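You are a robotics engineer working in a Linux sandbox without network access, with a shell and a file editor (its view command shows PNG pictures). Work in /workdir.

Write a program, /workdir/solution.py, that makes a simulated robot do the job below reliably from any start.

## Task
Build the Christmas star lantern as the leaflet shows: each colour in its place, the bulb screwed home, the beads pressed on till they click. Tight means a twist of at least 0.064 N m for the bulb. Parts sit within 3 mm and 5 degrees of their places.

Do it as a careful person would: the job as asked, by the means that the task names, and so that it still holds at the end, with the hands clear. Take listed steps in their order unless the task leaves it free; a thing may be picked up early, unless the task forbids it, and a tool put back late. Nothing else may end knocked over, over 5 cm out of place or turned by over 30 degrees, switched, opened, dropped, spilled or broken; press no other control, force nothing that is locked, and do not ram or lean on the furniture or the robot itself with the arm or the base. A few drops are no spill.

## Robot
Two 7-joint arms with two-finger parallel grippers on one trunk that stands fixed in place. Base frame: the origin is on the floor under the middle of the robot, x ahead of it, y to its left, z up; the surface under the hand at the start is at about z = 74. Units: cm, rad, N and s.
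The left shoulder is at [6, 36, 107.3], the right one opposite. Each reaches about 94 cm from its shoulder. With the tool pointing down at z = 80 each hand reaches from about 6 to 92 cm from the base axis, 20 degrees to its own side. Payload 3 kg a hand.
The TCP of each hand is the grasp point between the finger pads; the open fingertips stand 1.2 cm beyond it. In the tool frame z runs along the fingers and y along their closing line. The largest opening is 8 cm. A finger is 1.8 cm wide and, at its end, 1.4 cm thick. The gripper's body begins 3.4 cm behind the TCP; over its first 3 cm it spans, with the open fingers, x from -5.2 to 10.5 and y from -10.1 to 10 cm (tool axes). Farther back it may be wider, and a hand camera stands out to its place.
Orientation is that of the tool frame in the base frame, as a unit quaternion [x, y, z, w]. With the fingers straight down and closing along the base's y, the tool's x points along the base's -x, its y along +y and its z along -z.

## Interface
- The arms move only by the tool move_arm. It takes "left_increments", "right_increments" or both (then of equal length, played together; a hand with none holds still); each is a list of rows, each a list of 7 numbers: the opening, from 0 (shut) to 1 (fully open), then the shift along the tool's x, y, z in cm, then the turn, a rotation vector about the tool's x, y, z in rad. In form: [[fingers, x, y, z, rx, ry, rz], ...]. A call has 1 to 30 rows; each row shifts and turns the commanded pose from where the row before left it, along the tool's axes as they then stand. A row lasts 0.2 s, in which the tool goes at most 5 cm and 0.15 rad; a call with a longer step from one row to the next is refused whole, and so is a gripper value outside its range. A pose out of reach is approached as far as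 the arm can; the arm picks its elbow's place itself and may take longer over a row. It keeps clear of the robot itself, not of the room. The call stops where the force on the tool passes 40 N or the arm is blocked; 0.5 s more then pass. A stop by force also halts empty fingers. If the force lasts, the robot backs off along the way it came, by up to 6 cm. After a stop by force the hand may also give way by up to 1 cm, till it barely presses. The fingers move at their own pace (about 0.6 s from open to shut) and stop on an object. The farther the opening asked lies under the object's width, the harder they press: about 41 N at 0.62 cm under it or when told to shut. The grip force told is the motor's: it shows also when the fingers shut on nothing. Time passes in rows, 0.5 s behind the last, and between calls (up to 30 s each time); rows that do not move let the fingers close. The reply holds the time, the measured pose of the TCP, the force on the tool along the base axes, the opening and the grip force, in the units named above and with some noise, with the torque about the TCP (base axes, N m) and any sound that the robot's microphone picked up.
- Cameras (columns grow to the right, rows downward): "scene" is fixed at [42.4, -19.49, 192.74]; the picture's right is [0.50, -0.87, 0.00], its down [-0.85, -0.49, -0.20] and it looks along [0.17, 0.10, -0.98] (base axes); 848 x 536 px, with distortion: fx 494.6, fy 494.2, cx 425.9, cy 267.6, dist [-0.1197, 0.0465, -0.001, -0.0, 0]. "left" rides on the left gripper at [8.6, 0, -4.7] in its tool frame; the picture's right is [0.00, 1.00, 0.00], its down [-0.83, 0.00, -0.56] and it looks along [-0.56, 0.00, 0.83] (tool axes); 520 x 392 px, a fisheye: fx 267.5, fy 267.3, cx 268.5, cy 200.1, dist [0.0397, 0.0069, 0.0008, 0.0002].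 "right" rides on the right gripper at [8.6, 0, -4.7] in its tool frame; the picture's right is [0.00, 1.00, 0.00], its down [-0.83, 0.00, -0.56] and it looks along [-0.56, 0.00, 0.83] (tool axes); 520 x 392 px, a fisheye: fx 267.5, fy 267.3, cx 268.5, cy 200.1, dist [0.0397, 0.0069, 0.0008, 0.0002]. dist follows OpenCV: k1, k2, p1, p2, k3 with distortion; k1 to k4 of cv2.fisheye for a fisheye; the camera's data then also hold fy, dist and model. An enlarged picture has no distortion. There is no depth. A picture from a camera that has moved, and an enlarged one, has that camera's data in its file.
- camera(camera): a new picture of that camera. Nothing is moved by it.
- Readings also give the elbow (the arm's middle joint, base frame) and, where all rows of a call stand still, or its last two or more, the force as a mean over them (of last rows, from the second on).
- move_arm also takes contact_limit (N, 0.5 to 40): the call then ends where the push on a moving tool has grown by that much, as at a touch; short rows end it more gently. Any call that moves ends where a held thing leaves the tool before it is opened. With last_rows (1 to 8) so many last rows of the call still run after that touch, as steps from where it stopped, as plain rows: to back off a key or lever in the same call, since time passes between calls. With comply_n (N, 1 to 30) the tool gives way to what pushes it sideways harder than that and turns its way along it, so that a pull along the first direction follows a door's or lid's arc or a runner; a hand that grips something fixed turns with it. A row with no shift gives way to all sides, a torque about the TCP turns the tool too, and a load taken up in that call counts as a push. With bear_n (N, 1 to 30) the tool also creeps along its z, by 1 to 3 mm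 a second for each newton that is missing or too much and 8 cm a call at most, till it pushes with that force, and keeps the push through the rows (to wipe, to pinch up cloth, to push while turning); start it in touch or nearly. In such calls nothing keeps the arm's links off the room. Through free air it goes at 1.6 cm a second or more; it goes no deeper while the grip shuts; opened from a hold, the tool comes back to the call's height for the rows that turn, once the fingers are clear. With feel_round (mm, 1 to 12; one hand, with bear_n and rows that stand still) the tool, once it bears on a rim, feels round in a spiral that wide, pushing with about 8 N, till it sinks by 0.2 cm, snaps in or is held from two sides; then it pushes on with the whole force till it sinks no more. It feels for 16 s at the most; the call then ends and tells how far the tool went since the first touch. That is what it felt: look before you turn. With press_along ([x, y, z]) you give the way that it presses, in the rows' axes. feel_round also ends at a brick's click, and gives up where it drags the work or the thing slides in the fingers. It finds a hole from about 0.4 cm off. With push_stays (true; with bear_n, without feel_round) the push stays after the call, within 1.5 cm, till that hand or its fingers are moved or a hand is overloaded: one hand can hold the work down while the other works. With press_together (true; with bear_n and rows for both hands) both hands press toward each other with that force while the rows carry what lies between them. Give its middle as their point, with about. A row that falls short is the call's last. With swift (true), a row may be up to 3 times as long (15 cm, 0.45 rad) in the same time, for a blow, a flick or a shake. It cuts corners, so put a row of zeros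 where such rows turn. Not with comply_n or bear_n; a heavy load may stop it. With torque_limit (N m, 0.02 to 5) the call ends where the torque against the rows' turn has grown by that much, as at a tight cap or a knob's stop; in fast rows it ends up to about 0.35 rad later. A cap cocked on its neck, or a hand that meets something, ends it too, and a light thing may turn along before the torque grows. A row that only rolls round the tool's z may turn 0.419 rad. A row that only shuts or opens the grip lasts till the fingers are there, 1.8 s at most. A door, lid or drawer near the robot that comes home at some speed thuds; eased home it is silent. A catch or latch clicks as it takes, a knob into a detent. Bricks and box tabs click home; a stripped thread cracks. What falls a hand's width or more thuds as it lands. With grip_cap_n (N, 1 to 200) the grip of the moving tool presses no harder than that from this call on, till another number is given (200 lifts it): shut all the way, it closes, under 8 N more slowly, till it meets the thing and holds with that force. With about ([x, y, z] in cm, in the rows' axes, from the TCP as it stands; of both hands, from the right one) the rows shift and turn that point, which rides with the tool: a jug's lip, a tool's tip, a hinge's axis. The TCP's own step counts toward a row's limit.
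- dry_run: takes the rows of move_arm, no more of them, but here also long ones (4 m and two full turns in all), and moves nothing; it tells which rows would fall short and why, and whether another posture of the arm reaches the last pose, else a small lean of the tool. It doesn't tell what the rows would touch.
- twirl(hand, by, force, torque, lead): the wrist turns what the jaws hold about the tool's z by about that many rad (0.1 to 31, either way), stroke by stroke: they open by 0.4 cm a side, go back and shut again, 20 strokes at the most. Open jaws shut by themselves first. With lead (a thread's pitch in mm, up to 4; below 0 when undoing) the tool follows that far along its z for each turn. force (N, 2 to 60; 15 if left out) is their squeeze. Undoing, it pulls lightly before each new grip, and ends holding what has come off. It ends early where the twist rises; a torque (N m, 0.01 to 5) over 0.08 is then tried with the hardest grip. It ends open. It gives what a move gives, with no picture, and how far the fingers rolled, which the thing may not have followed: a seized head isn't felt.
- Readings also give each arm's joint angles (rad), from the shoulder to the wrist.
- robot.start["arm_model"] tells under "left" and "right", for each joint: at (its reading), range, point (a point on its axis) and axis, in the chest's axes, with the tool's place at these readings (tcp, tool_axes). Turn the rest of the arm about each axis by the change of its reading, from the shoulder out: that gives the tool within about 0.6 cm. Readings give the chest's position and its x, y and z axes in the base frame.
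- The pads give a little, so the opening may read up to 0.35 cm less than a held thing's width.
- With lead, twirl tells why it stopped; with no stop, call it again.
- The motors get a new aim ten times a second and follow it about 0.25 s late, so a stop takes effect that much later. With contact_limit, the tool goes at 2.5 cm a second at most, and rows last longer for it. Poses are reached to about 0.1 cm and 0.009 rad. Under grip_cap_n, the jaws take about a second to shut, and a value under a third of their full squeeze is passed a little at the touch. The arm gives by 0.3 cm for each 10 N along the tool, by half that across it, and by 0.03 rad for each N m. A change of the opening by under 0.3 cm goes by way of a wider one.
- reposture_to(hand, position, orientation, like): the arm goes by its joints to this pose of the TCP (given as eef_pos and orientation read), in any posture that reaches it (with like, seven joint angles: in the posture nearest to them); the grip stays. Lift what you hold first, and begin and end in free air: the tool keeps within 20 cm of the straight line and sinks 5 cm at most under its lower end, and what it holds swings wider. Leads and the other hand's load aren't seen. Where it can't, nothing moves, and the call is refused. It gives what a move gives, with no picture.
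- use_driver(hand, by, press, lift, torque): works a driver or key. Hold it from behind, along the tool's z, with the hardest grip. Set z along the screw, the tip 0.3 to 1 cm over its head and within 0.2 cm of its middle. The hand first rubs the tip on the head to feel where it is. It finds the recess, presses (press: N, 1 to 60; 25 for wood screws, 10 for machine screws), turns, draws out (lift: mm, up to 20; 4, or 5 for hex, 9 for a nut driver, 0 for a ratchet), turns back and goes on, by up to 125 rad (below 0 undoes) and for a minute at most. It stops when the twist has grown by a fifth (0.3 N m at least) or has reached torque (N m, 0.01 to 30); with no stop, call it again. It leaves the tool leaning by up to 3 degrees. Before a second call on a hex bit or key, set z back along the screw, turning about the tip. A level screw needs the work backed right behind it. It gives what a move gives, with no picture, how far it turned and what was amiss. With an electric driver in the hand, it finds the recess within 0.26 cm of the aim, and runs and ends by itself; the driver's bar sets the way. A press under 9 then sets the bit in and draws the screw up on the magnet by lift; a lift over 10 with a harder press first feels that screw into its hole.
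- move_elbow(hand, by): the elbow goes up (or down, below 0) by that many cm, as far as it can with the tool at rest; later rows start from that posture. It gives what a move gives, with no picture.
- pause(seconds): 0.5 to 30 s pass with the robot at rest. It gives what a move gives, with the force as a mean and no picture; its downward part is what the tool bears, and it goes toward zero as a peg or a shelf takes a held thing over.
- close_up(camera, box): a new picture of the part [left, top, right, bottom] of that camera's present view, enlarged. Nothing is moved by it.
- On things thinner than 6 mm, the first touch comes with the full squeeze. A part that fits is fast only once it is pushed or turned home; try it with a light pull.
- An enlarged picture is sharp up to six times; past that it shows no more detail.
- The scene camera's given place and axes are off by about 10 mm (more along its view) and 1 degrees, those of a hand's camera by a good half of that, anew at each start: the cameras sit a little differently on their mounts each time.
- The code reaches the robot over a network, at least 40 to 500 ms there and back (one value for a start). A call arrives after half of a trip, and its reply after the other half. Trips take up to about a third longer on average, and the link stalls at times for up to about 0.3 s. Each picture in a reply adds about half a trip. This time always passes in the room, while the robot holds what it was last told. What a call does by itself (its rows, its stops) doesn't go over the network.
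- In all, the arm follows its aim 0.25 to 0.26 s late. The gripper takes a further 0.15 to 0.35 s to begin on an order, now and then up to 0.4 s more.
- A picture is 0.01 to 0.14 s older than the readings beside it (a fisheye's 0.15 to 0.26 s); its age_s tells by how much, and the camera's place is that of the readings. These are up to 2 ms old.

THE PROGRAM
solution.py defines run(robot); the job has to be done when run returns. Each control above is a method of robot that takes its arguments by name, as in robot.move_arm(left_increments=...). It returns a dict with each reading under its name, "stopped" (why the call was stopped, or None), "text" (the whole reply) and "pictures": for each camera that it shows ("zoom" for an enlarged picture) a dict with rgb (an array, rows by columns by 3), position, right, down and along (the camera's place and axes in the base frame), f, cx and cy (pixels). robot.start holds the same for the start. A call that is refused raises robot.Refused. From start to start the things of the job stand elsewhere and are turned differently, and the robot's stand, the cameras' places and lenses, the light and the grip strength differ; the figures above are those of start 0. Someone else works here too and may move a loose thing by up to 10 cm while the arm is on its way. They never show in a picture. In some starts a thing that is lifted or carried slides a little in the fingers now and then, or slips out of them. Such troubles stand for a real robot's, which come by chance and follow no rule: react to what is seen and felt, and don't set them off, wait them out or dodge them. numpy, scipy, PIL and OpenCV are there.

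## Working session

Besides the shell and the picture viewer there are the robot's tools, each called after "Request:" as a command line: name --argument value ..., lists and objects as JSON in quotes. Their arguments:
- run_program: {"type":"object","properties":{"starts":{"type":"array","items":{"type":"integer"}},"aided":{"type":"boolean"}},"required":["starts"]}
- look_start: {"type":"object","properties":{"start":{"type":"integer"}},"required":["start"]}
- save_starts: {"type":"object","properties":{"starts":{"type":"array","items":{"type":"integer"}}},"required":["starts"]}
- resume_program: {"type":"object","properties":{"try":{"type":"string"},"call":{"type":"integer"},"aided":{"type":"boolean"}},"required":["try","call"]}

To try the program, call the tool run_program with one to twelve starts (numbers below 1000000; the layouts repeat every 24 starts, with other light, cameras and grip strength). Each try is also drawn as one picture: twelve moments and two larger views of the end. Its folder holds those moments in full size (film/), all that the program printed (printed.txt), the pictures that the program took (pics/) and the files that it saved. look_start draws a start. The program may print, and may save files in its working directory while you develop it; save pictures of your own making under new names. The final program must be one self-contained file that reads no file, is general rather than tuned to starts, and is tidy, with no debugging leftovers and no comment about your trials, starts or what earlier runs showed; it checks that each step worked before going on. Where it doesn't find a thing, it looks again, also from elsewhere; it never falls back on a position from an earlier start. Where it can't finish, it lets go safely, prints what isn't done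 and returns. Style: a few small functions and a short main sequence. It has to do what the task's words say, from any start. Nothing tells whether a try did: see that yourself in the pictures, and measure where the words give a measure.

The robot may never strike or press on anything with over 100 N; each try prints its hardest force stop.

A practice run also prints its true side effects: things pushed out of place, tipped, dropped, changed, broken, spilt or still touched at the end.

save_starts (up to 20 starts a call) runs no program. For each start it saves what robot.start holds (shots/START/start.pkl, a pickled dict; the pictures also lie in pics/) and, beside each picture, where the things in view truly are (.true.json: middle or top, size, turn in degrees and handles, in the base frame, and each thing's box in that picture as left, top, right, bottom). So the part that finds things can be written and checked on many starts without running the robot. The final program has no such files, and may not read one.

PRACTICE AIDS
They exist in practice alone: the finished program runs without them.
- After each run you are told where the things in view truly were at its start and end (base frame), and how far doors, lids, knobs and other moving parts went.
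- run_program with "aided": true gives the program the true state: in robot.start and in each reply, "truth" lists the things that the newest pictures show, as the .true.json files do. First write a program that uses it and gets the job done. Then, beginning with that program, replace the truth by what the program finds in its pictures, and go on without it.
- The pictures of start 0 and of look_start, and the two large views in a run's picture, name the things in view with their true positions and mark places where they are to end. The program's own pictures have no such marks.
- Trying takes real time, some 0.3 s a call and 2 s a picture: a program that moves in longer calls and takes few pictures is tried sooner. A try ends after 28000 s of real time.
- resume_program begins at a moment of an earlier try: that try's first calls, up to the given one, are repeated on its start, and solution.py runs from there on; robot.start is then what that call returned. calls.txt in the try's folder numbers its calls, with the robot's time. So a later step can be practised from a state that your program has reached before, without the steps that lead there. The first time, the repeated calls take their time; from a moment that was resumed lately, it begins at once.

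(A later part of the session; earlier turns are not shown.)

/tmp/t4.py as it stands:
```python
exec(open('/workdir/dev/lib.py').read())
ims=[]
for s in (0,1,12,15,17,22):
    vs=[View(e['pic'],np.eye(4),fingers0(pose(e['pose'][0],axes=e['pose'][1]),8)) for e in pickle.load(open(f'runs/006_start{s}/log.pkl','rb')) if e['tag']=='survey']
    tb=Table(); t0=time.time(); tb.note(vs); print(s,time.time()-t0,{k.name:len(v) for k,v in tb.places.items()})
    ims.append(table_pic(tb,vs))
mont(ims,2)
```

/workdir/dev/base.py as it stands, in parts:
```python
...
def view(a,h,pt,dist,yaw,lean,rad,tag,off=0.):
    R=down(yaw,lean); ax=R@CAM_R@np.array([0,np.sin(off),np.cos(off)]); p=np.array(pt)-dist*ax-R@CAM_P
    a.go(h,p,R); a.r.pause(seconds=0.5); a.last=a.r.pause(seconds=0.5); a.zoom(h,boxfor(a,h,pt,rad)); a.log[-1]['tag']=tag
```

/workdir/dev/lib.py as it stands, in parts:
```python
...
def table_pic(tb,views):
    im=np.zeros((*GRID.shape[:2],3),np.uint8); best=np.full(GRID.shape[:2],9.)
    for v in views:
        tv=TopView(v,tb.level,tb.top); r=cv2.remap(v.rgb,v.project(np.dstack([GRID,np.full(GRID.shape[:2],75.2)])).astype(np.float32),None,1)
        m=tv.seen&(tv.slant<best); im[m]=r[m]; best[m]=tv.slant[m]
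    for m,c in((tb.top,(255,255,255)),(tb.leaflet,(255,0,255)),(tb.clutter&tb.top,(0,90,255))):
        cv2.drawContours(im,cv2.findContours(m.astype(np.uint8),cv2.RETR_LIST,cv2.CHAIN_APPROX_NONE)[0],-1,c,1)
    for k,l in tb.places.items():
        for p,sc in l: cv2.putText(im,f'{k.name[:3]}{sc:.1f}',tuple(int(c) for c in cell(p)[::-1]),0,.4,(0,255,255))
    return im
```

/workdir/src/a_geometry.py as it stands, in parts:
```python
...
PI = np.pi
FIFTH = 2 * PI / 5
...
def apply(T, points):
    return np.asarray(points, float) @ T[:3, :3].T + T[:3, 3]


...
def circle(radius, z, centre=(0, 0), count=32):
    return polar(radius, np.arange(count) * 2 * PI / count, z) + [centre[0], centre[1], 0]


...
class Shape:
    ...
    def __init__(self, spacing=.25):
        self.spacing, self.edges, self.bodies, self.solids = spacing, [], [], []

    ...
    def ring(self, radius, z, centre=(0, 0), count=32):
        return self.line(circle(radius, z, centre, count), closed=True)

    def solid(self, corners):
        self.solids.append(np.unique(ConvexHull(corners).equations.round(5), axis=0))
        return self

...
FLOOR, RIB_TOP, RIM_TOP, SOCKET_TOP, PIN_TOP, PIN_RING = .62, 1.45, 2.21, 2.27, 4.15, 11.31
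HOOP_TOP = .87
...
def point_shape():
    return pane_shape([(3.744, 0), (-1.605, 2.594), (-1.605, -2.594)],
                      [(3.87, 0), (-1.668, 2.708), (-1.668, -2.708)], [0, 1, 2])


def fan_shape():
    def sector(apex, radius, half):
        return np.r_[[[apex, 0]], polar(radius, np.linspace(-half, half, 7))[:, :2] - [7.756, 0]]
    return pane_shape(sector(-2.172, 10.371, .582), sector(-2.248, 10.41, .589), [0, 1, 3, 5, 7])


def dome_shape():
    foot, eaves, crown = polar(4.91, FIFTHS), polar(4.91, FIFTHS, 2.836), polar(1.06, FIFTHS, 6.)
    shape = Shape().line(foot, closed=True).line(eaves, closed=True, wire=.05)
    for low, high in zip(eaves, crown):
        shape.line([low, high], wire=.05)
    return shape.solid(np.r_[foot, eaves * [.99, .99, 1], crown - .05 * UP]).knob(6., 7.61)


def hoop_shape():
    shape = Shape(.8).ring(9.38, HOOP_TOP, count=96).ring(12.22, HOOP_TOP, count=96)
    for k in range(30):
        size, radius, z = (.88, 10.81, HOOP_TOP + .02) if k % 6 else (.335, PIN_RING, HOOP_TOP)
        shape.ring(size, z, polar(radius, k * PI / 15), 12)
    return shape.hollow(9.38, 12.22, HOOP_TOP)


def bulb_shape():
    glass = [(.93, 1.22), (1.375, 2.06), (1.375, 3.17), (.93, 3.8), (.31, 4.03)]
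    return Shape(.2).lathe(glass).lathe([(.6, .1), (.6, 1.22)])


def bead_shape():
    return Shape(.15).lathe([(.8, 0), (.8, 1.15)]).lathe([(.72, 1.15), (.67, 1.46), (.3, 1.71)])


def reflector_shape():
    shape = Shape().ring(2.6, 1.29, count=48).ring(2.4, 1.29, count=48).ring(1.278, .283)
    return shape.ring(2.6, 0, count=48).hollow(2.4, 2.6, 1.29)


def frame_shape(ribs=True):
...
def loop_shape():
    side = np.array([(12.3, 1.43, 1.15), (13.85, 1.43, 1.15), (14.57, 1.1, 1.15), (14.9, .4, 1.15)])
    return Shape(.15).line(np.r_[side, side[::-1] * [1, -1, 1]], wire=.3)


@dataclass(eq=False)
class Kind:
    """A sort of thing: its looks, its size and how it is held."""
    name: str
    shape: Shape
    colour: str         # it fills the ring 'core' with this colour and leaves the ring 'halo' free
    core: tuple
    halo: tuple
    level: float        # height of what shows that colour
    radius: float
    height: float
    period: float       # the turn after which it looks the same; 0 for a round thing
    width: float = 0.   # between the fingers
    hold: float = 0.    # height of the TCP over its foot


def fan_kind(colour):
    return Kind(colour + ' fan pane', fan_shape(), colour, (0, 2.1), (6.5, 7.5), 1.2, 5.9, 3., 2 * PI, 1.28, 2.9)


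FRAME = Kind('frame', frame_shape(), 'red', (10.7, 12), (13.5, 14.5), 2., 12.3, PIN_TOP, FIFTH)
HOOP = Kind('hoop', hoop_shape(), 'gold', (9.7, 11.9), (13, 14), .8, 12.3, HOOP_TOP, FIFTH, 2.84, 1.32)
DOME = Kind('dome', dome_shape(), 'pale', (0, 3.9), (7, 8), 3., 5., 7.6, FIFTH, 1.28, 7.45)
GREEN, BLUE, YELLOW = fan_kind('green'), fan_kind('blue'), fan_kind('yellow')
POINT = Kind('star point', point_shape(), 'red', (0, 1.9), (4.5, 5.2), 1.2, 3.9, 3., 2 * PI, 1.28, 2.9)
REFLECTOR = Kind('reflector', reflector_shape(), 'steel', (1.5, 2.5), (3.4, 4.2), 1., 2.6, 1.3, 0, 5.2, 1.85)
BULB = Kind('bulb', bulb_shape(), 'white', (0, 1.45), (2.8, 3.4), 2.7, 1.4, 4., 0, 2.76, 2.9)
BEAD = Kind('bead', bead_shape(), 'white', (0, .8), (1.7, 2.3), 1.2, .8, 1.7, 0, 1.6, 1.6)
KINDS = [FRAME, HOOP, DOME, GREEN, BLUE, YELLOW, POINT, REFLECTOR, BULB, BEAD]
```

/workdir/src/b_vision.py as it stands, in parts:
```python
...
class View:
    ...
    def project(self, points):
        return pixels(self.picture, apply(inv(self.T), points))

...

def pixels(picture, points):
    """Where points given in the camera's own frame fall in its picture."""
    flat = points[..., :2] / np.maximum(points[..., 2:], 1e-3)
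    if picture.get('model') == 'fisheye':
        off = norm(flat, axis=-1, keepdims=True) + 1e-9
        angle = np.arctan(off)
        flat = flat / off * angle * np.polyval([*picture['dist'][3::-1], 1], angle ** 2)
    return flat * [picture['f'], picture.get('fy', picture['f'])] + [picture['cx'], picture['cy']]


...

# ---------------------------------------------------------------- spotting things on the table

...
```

View /tmp/m.png

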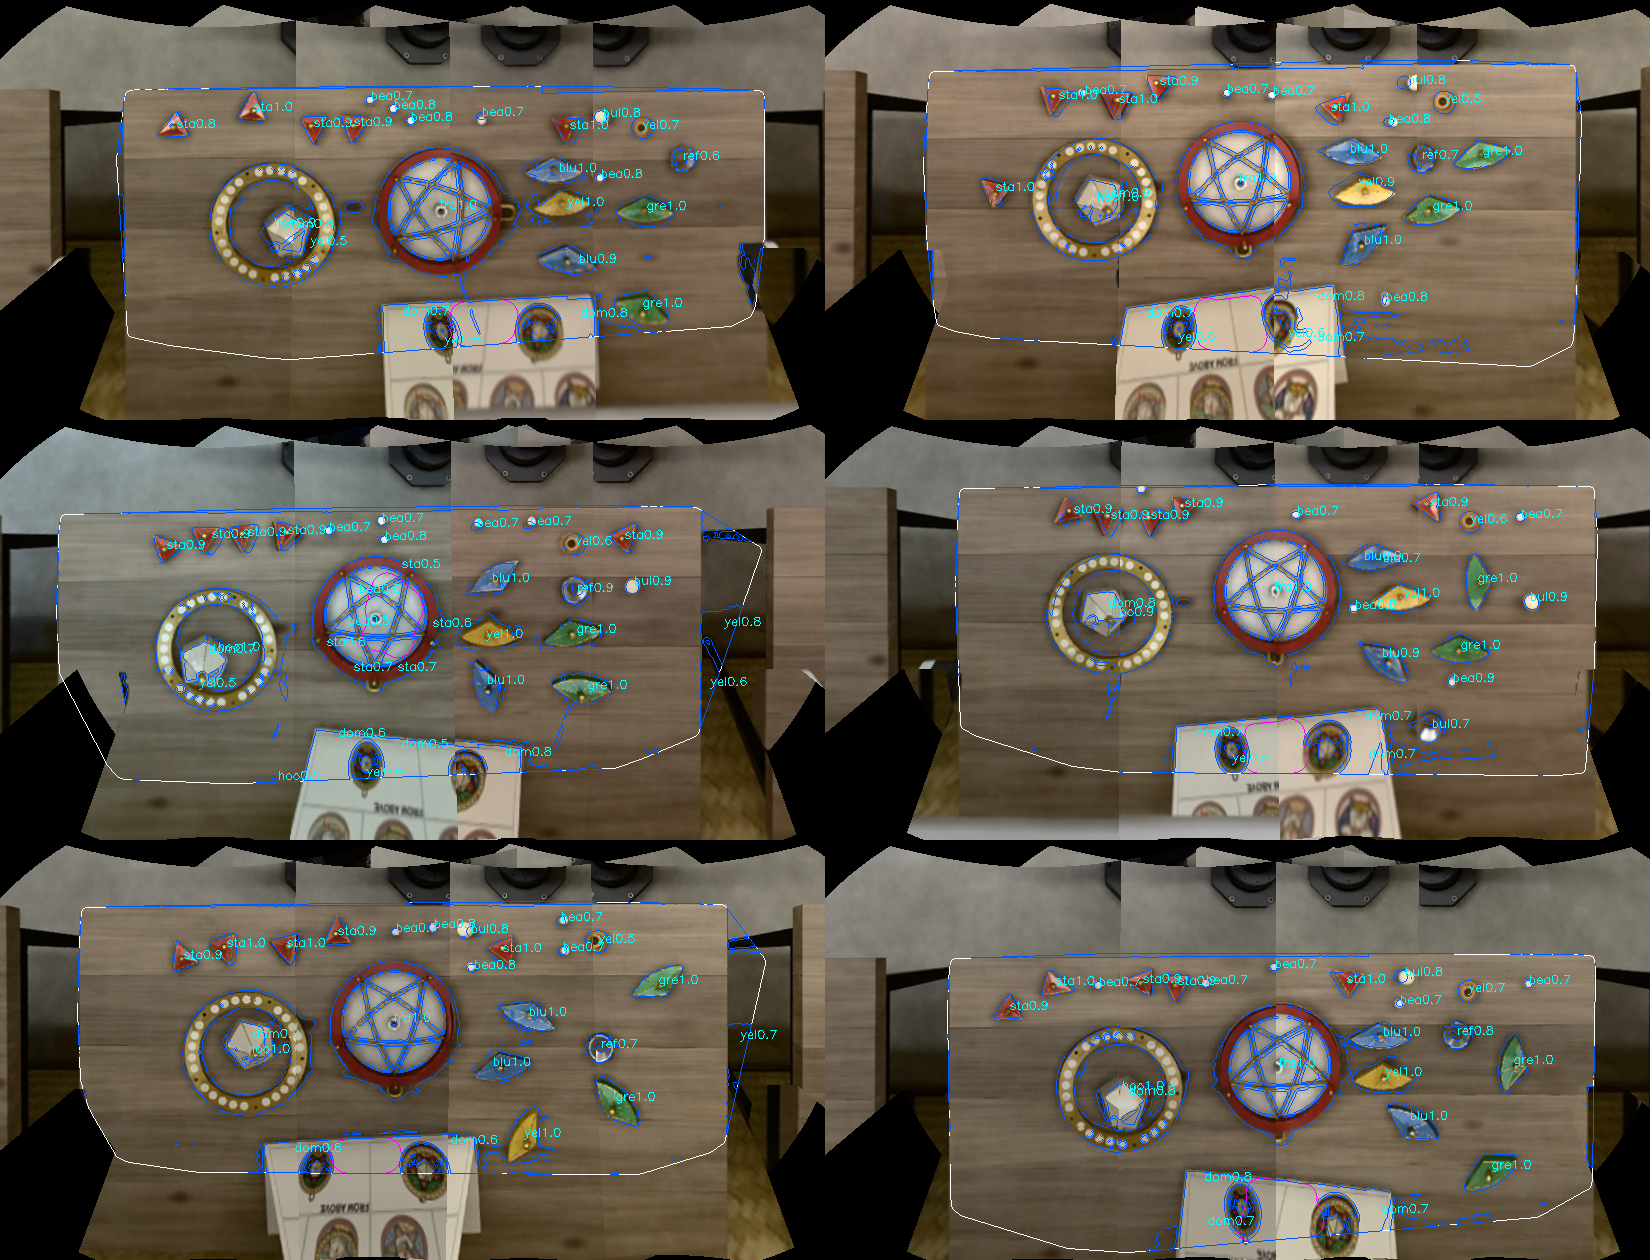

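```bash
cd /workdir && python3 - <<'E'
s=open('src/b_vision.py').read()
a=s.index('# ---------------------------------------------------------------- spotting things on the table')
open('src/b_vision.py','w').write(s[:a].rstrip()+'\n')
s=open('src/a_geometry.py').read()
a=s.index('@dataclass(eq=False)')
s=s[:a]+'''@dataclass(eq=False)
class Kind:
    """A sort of thing: its size, how it is held, and how it is spotted."""
    name: str
    shape: Shape
    radius: float
    height: float
    period: float       # the turn after which it looks the same; 0 for a round thing
    width: float        # between the fingers
    hold: float         # height of the TCP over its foot
    colour: str         # it fills the ring 'core' with this colour and leaves the ring 'halo' free
    core: tuple
    halo: tuple
    level: float        # height of what shows that colour
    least: float        # the lowest score that counts as a sighting


def fan_kind(colour):
    return Kind(colour + ' fan pane', fan_shape(), 5.9, 3., 2 * PI, 1.28, 2.9, colour, (0, 2.1), (6.5, 7.5), 1.2, .75)


FRAME = Kind('frame', frame_shape(), 12.3, PIN_TOP, FIFTH, 0, 0, 'red', (10.7, 12), (13.5, 14.5), 2., .55)
HOOP = Kind('hoop', hoop_shape(), 12.3, HOOP_TOP, FIFTH, 2.84, 1.32, 'gold', (9.7, 11.9), (13, 14), .8, .6)
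DOME = Kind('dome', dome_shape(), 5., 7.6, FIFTH, 1.28, 7.45, 'pale', (0, 3.9), (7, 8), 3., .55)
GREEN, BLUE, YELLOW = fan_kind('green'), fan_kind('blue'), fan_kind('yellow')
POINT = Kind('star point', point_shape(), 3.9, 3., 2 * PI, 1.28, 2.9, 'red', (0, 1.9), (4.5, 5.2), 1.2, .6)
REFLECTOR = Kind('reflector', reflector_shape(), 2.6, 1.3, 0, 5.2, 1.85, 'grey', (1.5, 2.5), (3.6, 4.4), 1., .6)
BULB = Kind('bulb', bulb_shape(), 1.4, 4., 0, 2.76, 2.9, 'white', (0, 1.45), (2.8, 3.4), 2.7, .55)
BEAD = Kind('bead', bead_shape(), .8, 1.7, 0, 1.6, 1.6, 'white', (0, .8), (1.7, 2.3), 1.2, .45)
KINDS = [FRAME, HOOP, DOME, GREEN, BLUE, YELLOW, POINT, REFLECTOR, BULB, BEAD]
LOOP = loop_shape()
'''
open('src/a_geometry.py','w').write(s)
E
cat > src/c_table.py <<'E'


# ---------------------------------------------------------------- spotting things on the table

CELL = .2
GRID = np.stack(np.meshgrid(np.arange(28, 116, CELL), np.arange(-105, 60, CELL), indexing='ij'), -1)


def cell(places):
    index = np.rint((np.asarray(places)[..., :2] - GRID[0, 0]) / CELL).astype(int)
    return tuple(np.moveaxis(index.clip(0, np.array(GRID.shape[:2]) - 1), -1, 0))


def around(place, radius):
    row, column = cell(place)
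    return cv2.circle(np.zeros(GRID.shape[:2], np.uint8), (int(column), int(row)), int(radius / CELL), 1, -1) > 0


def disc(radius, inner=-1.):
    steps = np.arange(-int(radius / CELL), int(radius / CELL) + 1) * CELL
    off = np.hypot(*np.meshgrid(steps, steps))
    return ((off <= radius) & (off >= inner)).astype(np.uint8)


def morph(mask, operation, radius):
    return cv2.morphologyEx(mask.astype(np.uint8), operation, disc(radius)) > 0


def ring_mean(mask, ring):
    kernel = disc(ring[1], ring[0]).astype(np.float32)
    return cv2.filter2D(mask.astype(np.float32), -1, kernel / kernel.sum(), borderType=cv2.BORDER_CONSTANT)


def distance_to(mask):
    return cv2.distanceTransform((~mask).astype(np.uint8), cv2.DIST_L2, 5).clip(0, 1e4) * CELL


def hull_of_largest(mask):
    count, labels, stats, _ = cv2.connectedComponentsWithStats(mask.astype(np.uint8))
    if count < 2:
        return mask
    part = (labels == 1 + stats[1:, cv2.CC_STAT_AREA].argmax()).astype(np.uint8)
    return cv2.fillConvexPoly(part, cv2.convexHull(cv2.findNonZero(part)), 1) > 0


def sort_colours(light, red, blue):
    """Masks of the colours, from log brightness and log colour ratios measured against the wood's."""
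    colours = dict(red=(red > .17) & (red > -.9 * blue), green=(red < -.2) & (blue < .05),
                   blue=(blue - red > .5) & (blue > .2), yellow=(blue < -.3) & (np.abs(red - .03) < .12))
    colours = {name: morph(mask, cv2.MORPH_CLOSE, .8) for name, mask in colours.items()}
    neutral = (np.abs(red + .06) < .15) & (blue > -.1) & (blue < .33)
    white, steel = neutral & (light > .33), neutral & (blue - red > .09)
    grey = morph(white | ((blue - red > .09) & (red > -.25) & (blue - red < .6)), cv2.MORPH_CLOSE, .4)
    return dict(colours, white=white, grey=grey, pale=white | (steel & (light > .1)),
                gold=((blue < -.12) & (np.abs(red) < .2)) | (light > .3),
                any=(np.hypot(red, blue) > .13) | (light > .33) | steel)


class TopView:
    """A wide picture laid out on the grid, with its colours sorted."""

    def __init__(self, view, level, wood):
        self.eye, self.level = view.T[:3, 3], level
        points = np.dstack([GRID, np.full(GRID.shape[:2], level + 1.2)])
        spots = view.project(points).astype(np.float32)
        rays = (points - self.eye) / norm(points - self.eye, axis=-1, keepdims=True)
        self.slant = np.arccos(-rays[..., 2])
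        self.seen = (cv2.remap(view.unhidden(), spots, None, cv2.INTER_NEAREST) > 0) & (self.slant < 1.1)
        self.seen &= rays @ view.T[:3, 2] > .58
        rgb = cv2.remap(cv2.GaussianBlur(view.rgb.astype(np.float32), (0, 0), .7), spots, None, cv2.INTER_LINEAR)
        rgb = cv2.GaussianBlur(np.log(rgb + 8), (0, 0), .7)
        tones = np.dstack([rgb.mean(2), rgb[..., 0] - rgb[..., 1], rgb[..., 2] - rgb[..., 1]])
        tones -= np.median(tones[self.seen & wood if (self.seen & wood).sum() > 500 else self.seen], axis=0)
        light, red, blue = tones.transpose(2, 0, 1)
        plain = self.seen & (np.hypot(red, blue) < .09) & (np.abs(light) < .4)
        weight = cv2.GaussianBlur(plain.astype(np.float32), (0, 0), 20) + .01
        light = light - cv2.GaussianBlur(light * plain, (0, 0), 20) / weight
        self.colours = {name: mask & self.seen for name, mask in sort_colours(light, red, blue).items()}
        self.bare = plain & ~self.colours['any']

    def spot(self, kind, allowed):
        """Places, with scores, where a thing of that kind seems to stand; and where one would show."""
        mask, seen = self.colours[kind.colour], ring_mean(self.seen, kind.core)
        shown = (seen > (.75 if kind.radius > 10 else .95)) & (self.slant < 1.)
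        halo = self.colours['any'] if kind.colour in ('white', 'grey') else mask
        score = ring_mean(mask, kind.core) / (seen + 1e-3) - ring_mean(halo, kind.halo)
        score = cv2.GaussianBlur(score * shown * allowed, (0, 0), 1.)
        peaks = (score == maximum_filter(score, int(2 * kind.core[1] / CELL) + 5)) & (score > kind.least)
        height = self.eye[2] - self.level
        places = self.eye[:2] + (GRID[peaks] - self.eye[:2]) * (height - kind.level) / (height - 1.2)
        return sorted(zip(places, score[peaks]), key=lambda found: -found[1]), shown


def footprint(kind, place):
    if kind is HOOP:
        return around(place, 13.2) & ~around(place, 8.5)
    return around(place, kind.core[1] + 1.3)


class Table:
    """What the wide pictures have shown of the table and of the things on it."""

    def __init__(self):
        self.level = 74.
        self.wood, self.paper, self.leaflet, self.clutter = np.zeros((4, *GRID.shape[:2]), bool)
        self.top = around((65, -20), 30)
        self.slant = np.full(GRID.shape[:2], 2.)
        self.sightings = {kind: [] for kind in KINDS}

    def note(self, views):
        tops = [TopView(view, self.level, self.top & ~self.leaflet) for view in views]
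        for top in tops:
            self.wood |= morph(top.bare, cv2.MORPH_OPEN, 1.)
            self.paper |= morph(top.colours['white'], cv2.MORPH_OPEN, .6)
        self.top = hull_of_largest(morph(morph(self.wood, cv2.MORPH_CLOSE, .4), cv2.MORPH_OPEN, 1.6))
        self.leaflet = hull_of_largest(self.paper & ~self.wood & np.maximum.accumulate(self.top))
        for top in tops:
            self.note_things(top)

    def note_things(self, top):
        fresh = top.seen & (top.slant < np.maximum(self.slant + .1, .7))
        self.slant[fresh], self.clutter[fresh] = top.slant[fresh], top.colours['any'][fresh]
        allowed = self.top & (distance_to(self.leaflet) > 1.5)
        for kind in KINDS:
            found, shown = top.spot(kind, allowed)
            judged = fresh & morph(shown, cv2.MORPH_ERODE, .8)
            new = [sighting for sighting in found if judged[cell(sighting[0])]]
            old = [sighting for sighting in self.sightings[kind] if not judged[cell(sighting[0])]]
            self.sightings[kind] = []
            for place, score in new + old:
                if allowed[cell(place)]:
                    self.sightings[kind].append((place, score))
                    allowed &= ~footprint(kind, place)
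E
python3 - <<'E'
s=open('/workdir/src/b_vision.py').read()
s=s.replace('''

def pixels(picture''','''
    def unhidden(self):
        """The part of the picture that the hand itself leaves free."""
        free = np.pad(np.ones(np.array(self.rgb.shape[:2]) - 8, np.uint8), 4)
        for shape, T in self.fingers:
            for corners in shape.corners:
                rim = np.linspace(corners[:, None], corners[None], 8).reshape(-1, 3)
                rim = apply(T, rim)[apply(inv(self.T) @ T, rim)[:, 2] > .3]
                cv2.fillConvexPoly(free, cv2.convexHull(self.project(rim).astype(np.int32)), 0)
        return free


def pixels(picture''')
open('/workdir/src/b_vision.py','w').write(s)
s=open('/workdir/src/a_geometry.py').read()
s=s.replace("self.spacing, self.edges, self.bodies, self.solids = spacing, [], [], []","self.spacing, self.edges, self.bodies, self.solids, self.corners = spacing, [], [], [], []")
s=s.replace("    def solid(self, corners):\n","    def solid(self, corners):\n        self.corners.append(np.array(corners))\n")
open('/workdir/src/a_geometry.py','w').write(s)
E
sed -i 's/tb.places/tb.sightings/' dev/lib.py /tmp/t4.py; cat >> /tmp/t4.py <<'E'
cv2.imwrite('/tmp/m2.png',(vs[1].rgb*(vs[1].unhidden()[...,None]*.6+.4)).astype(np.uint8)[...,::-1])
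E
python3 /tmp/t4.py
```

```text
0 6.197999715805054 {'frame': 1, 'hoop': 1, 'dome': 1, 'green fan pane': 1, 'blue fan pane': 2, 'yellow fan pane': 1, 'star point': 5, 'reflector': 1, 'bulb': 1, 'bead': 5}
1 6.498409271240234 {'frame': 1, 'hoop': 1, 'dome': 1, 'green fan pane': 2, 'blue fan pane': 2, 'yellow fan pane': 1, 'star point': 5, 'reflector': 1, 'bulb': 1, 'bead': 4}
12 6.134347438812256 {'frame': 0, 'hoop': 1, 'dome': 1, 'green fan pane': 2, 'blue fan pane': 2, 'yellow fan pane': 1, 'star point': 10, 'reflector': 1, 'bulb': 1, 'bead': 7}
15 6.655829668045044 {'frame': 1, 'hoop': 1, 'dome': 1, 'green fan pane': 2, 'blue fan pane': 2, 'yellow fan pane': 1, 'star point': 5, 'reflector': 0, 'bulb': 1, 'bead': 4}
17 6.55244255065918 {'frame': 1, 'hoop': 1, 'dome': 1, 'green fan pane': 2, 'blue fan pane': 2, 'yellow fan pane': 0, 'star point': 5, 'reflector': 1, 'bulb': 1, 'bead': 5}
22 6.710760593414307 {'frame': 1, 'hoop': 0, 'dome': 0, 'green fan pane': 1, 'blue fan pane': 1, 'yellow fan pane': 1, 'star point': 5, 'reflector': 1, 'bulb': 1, 'bead': 5}
```

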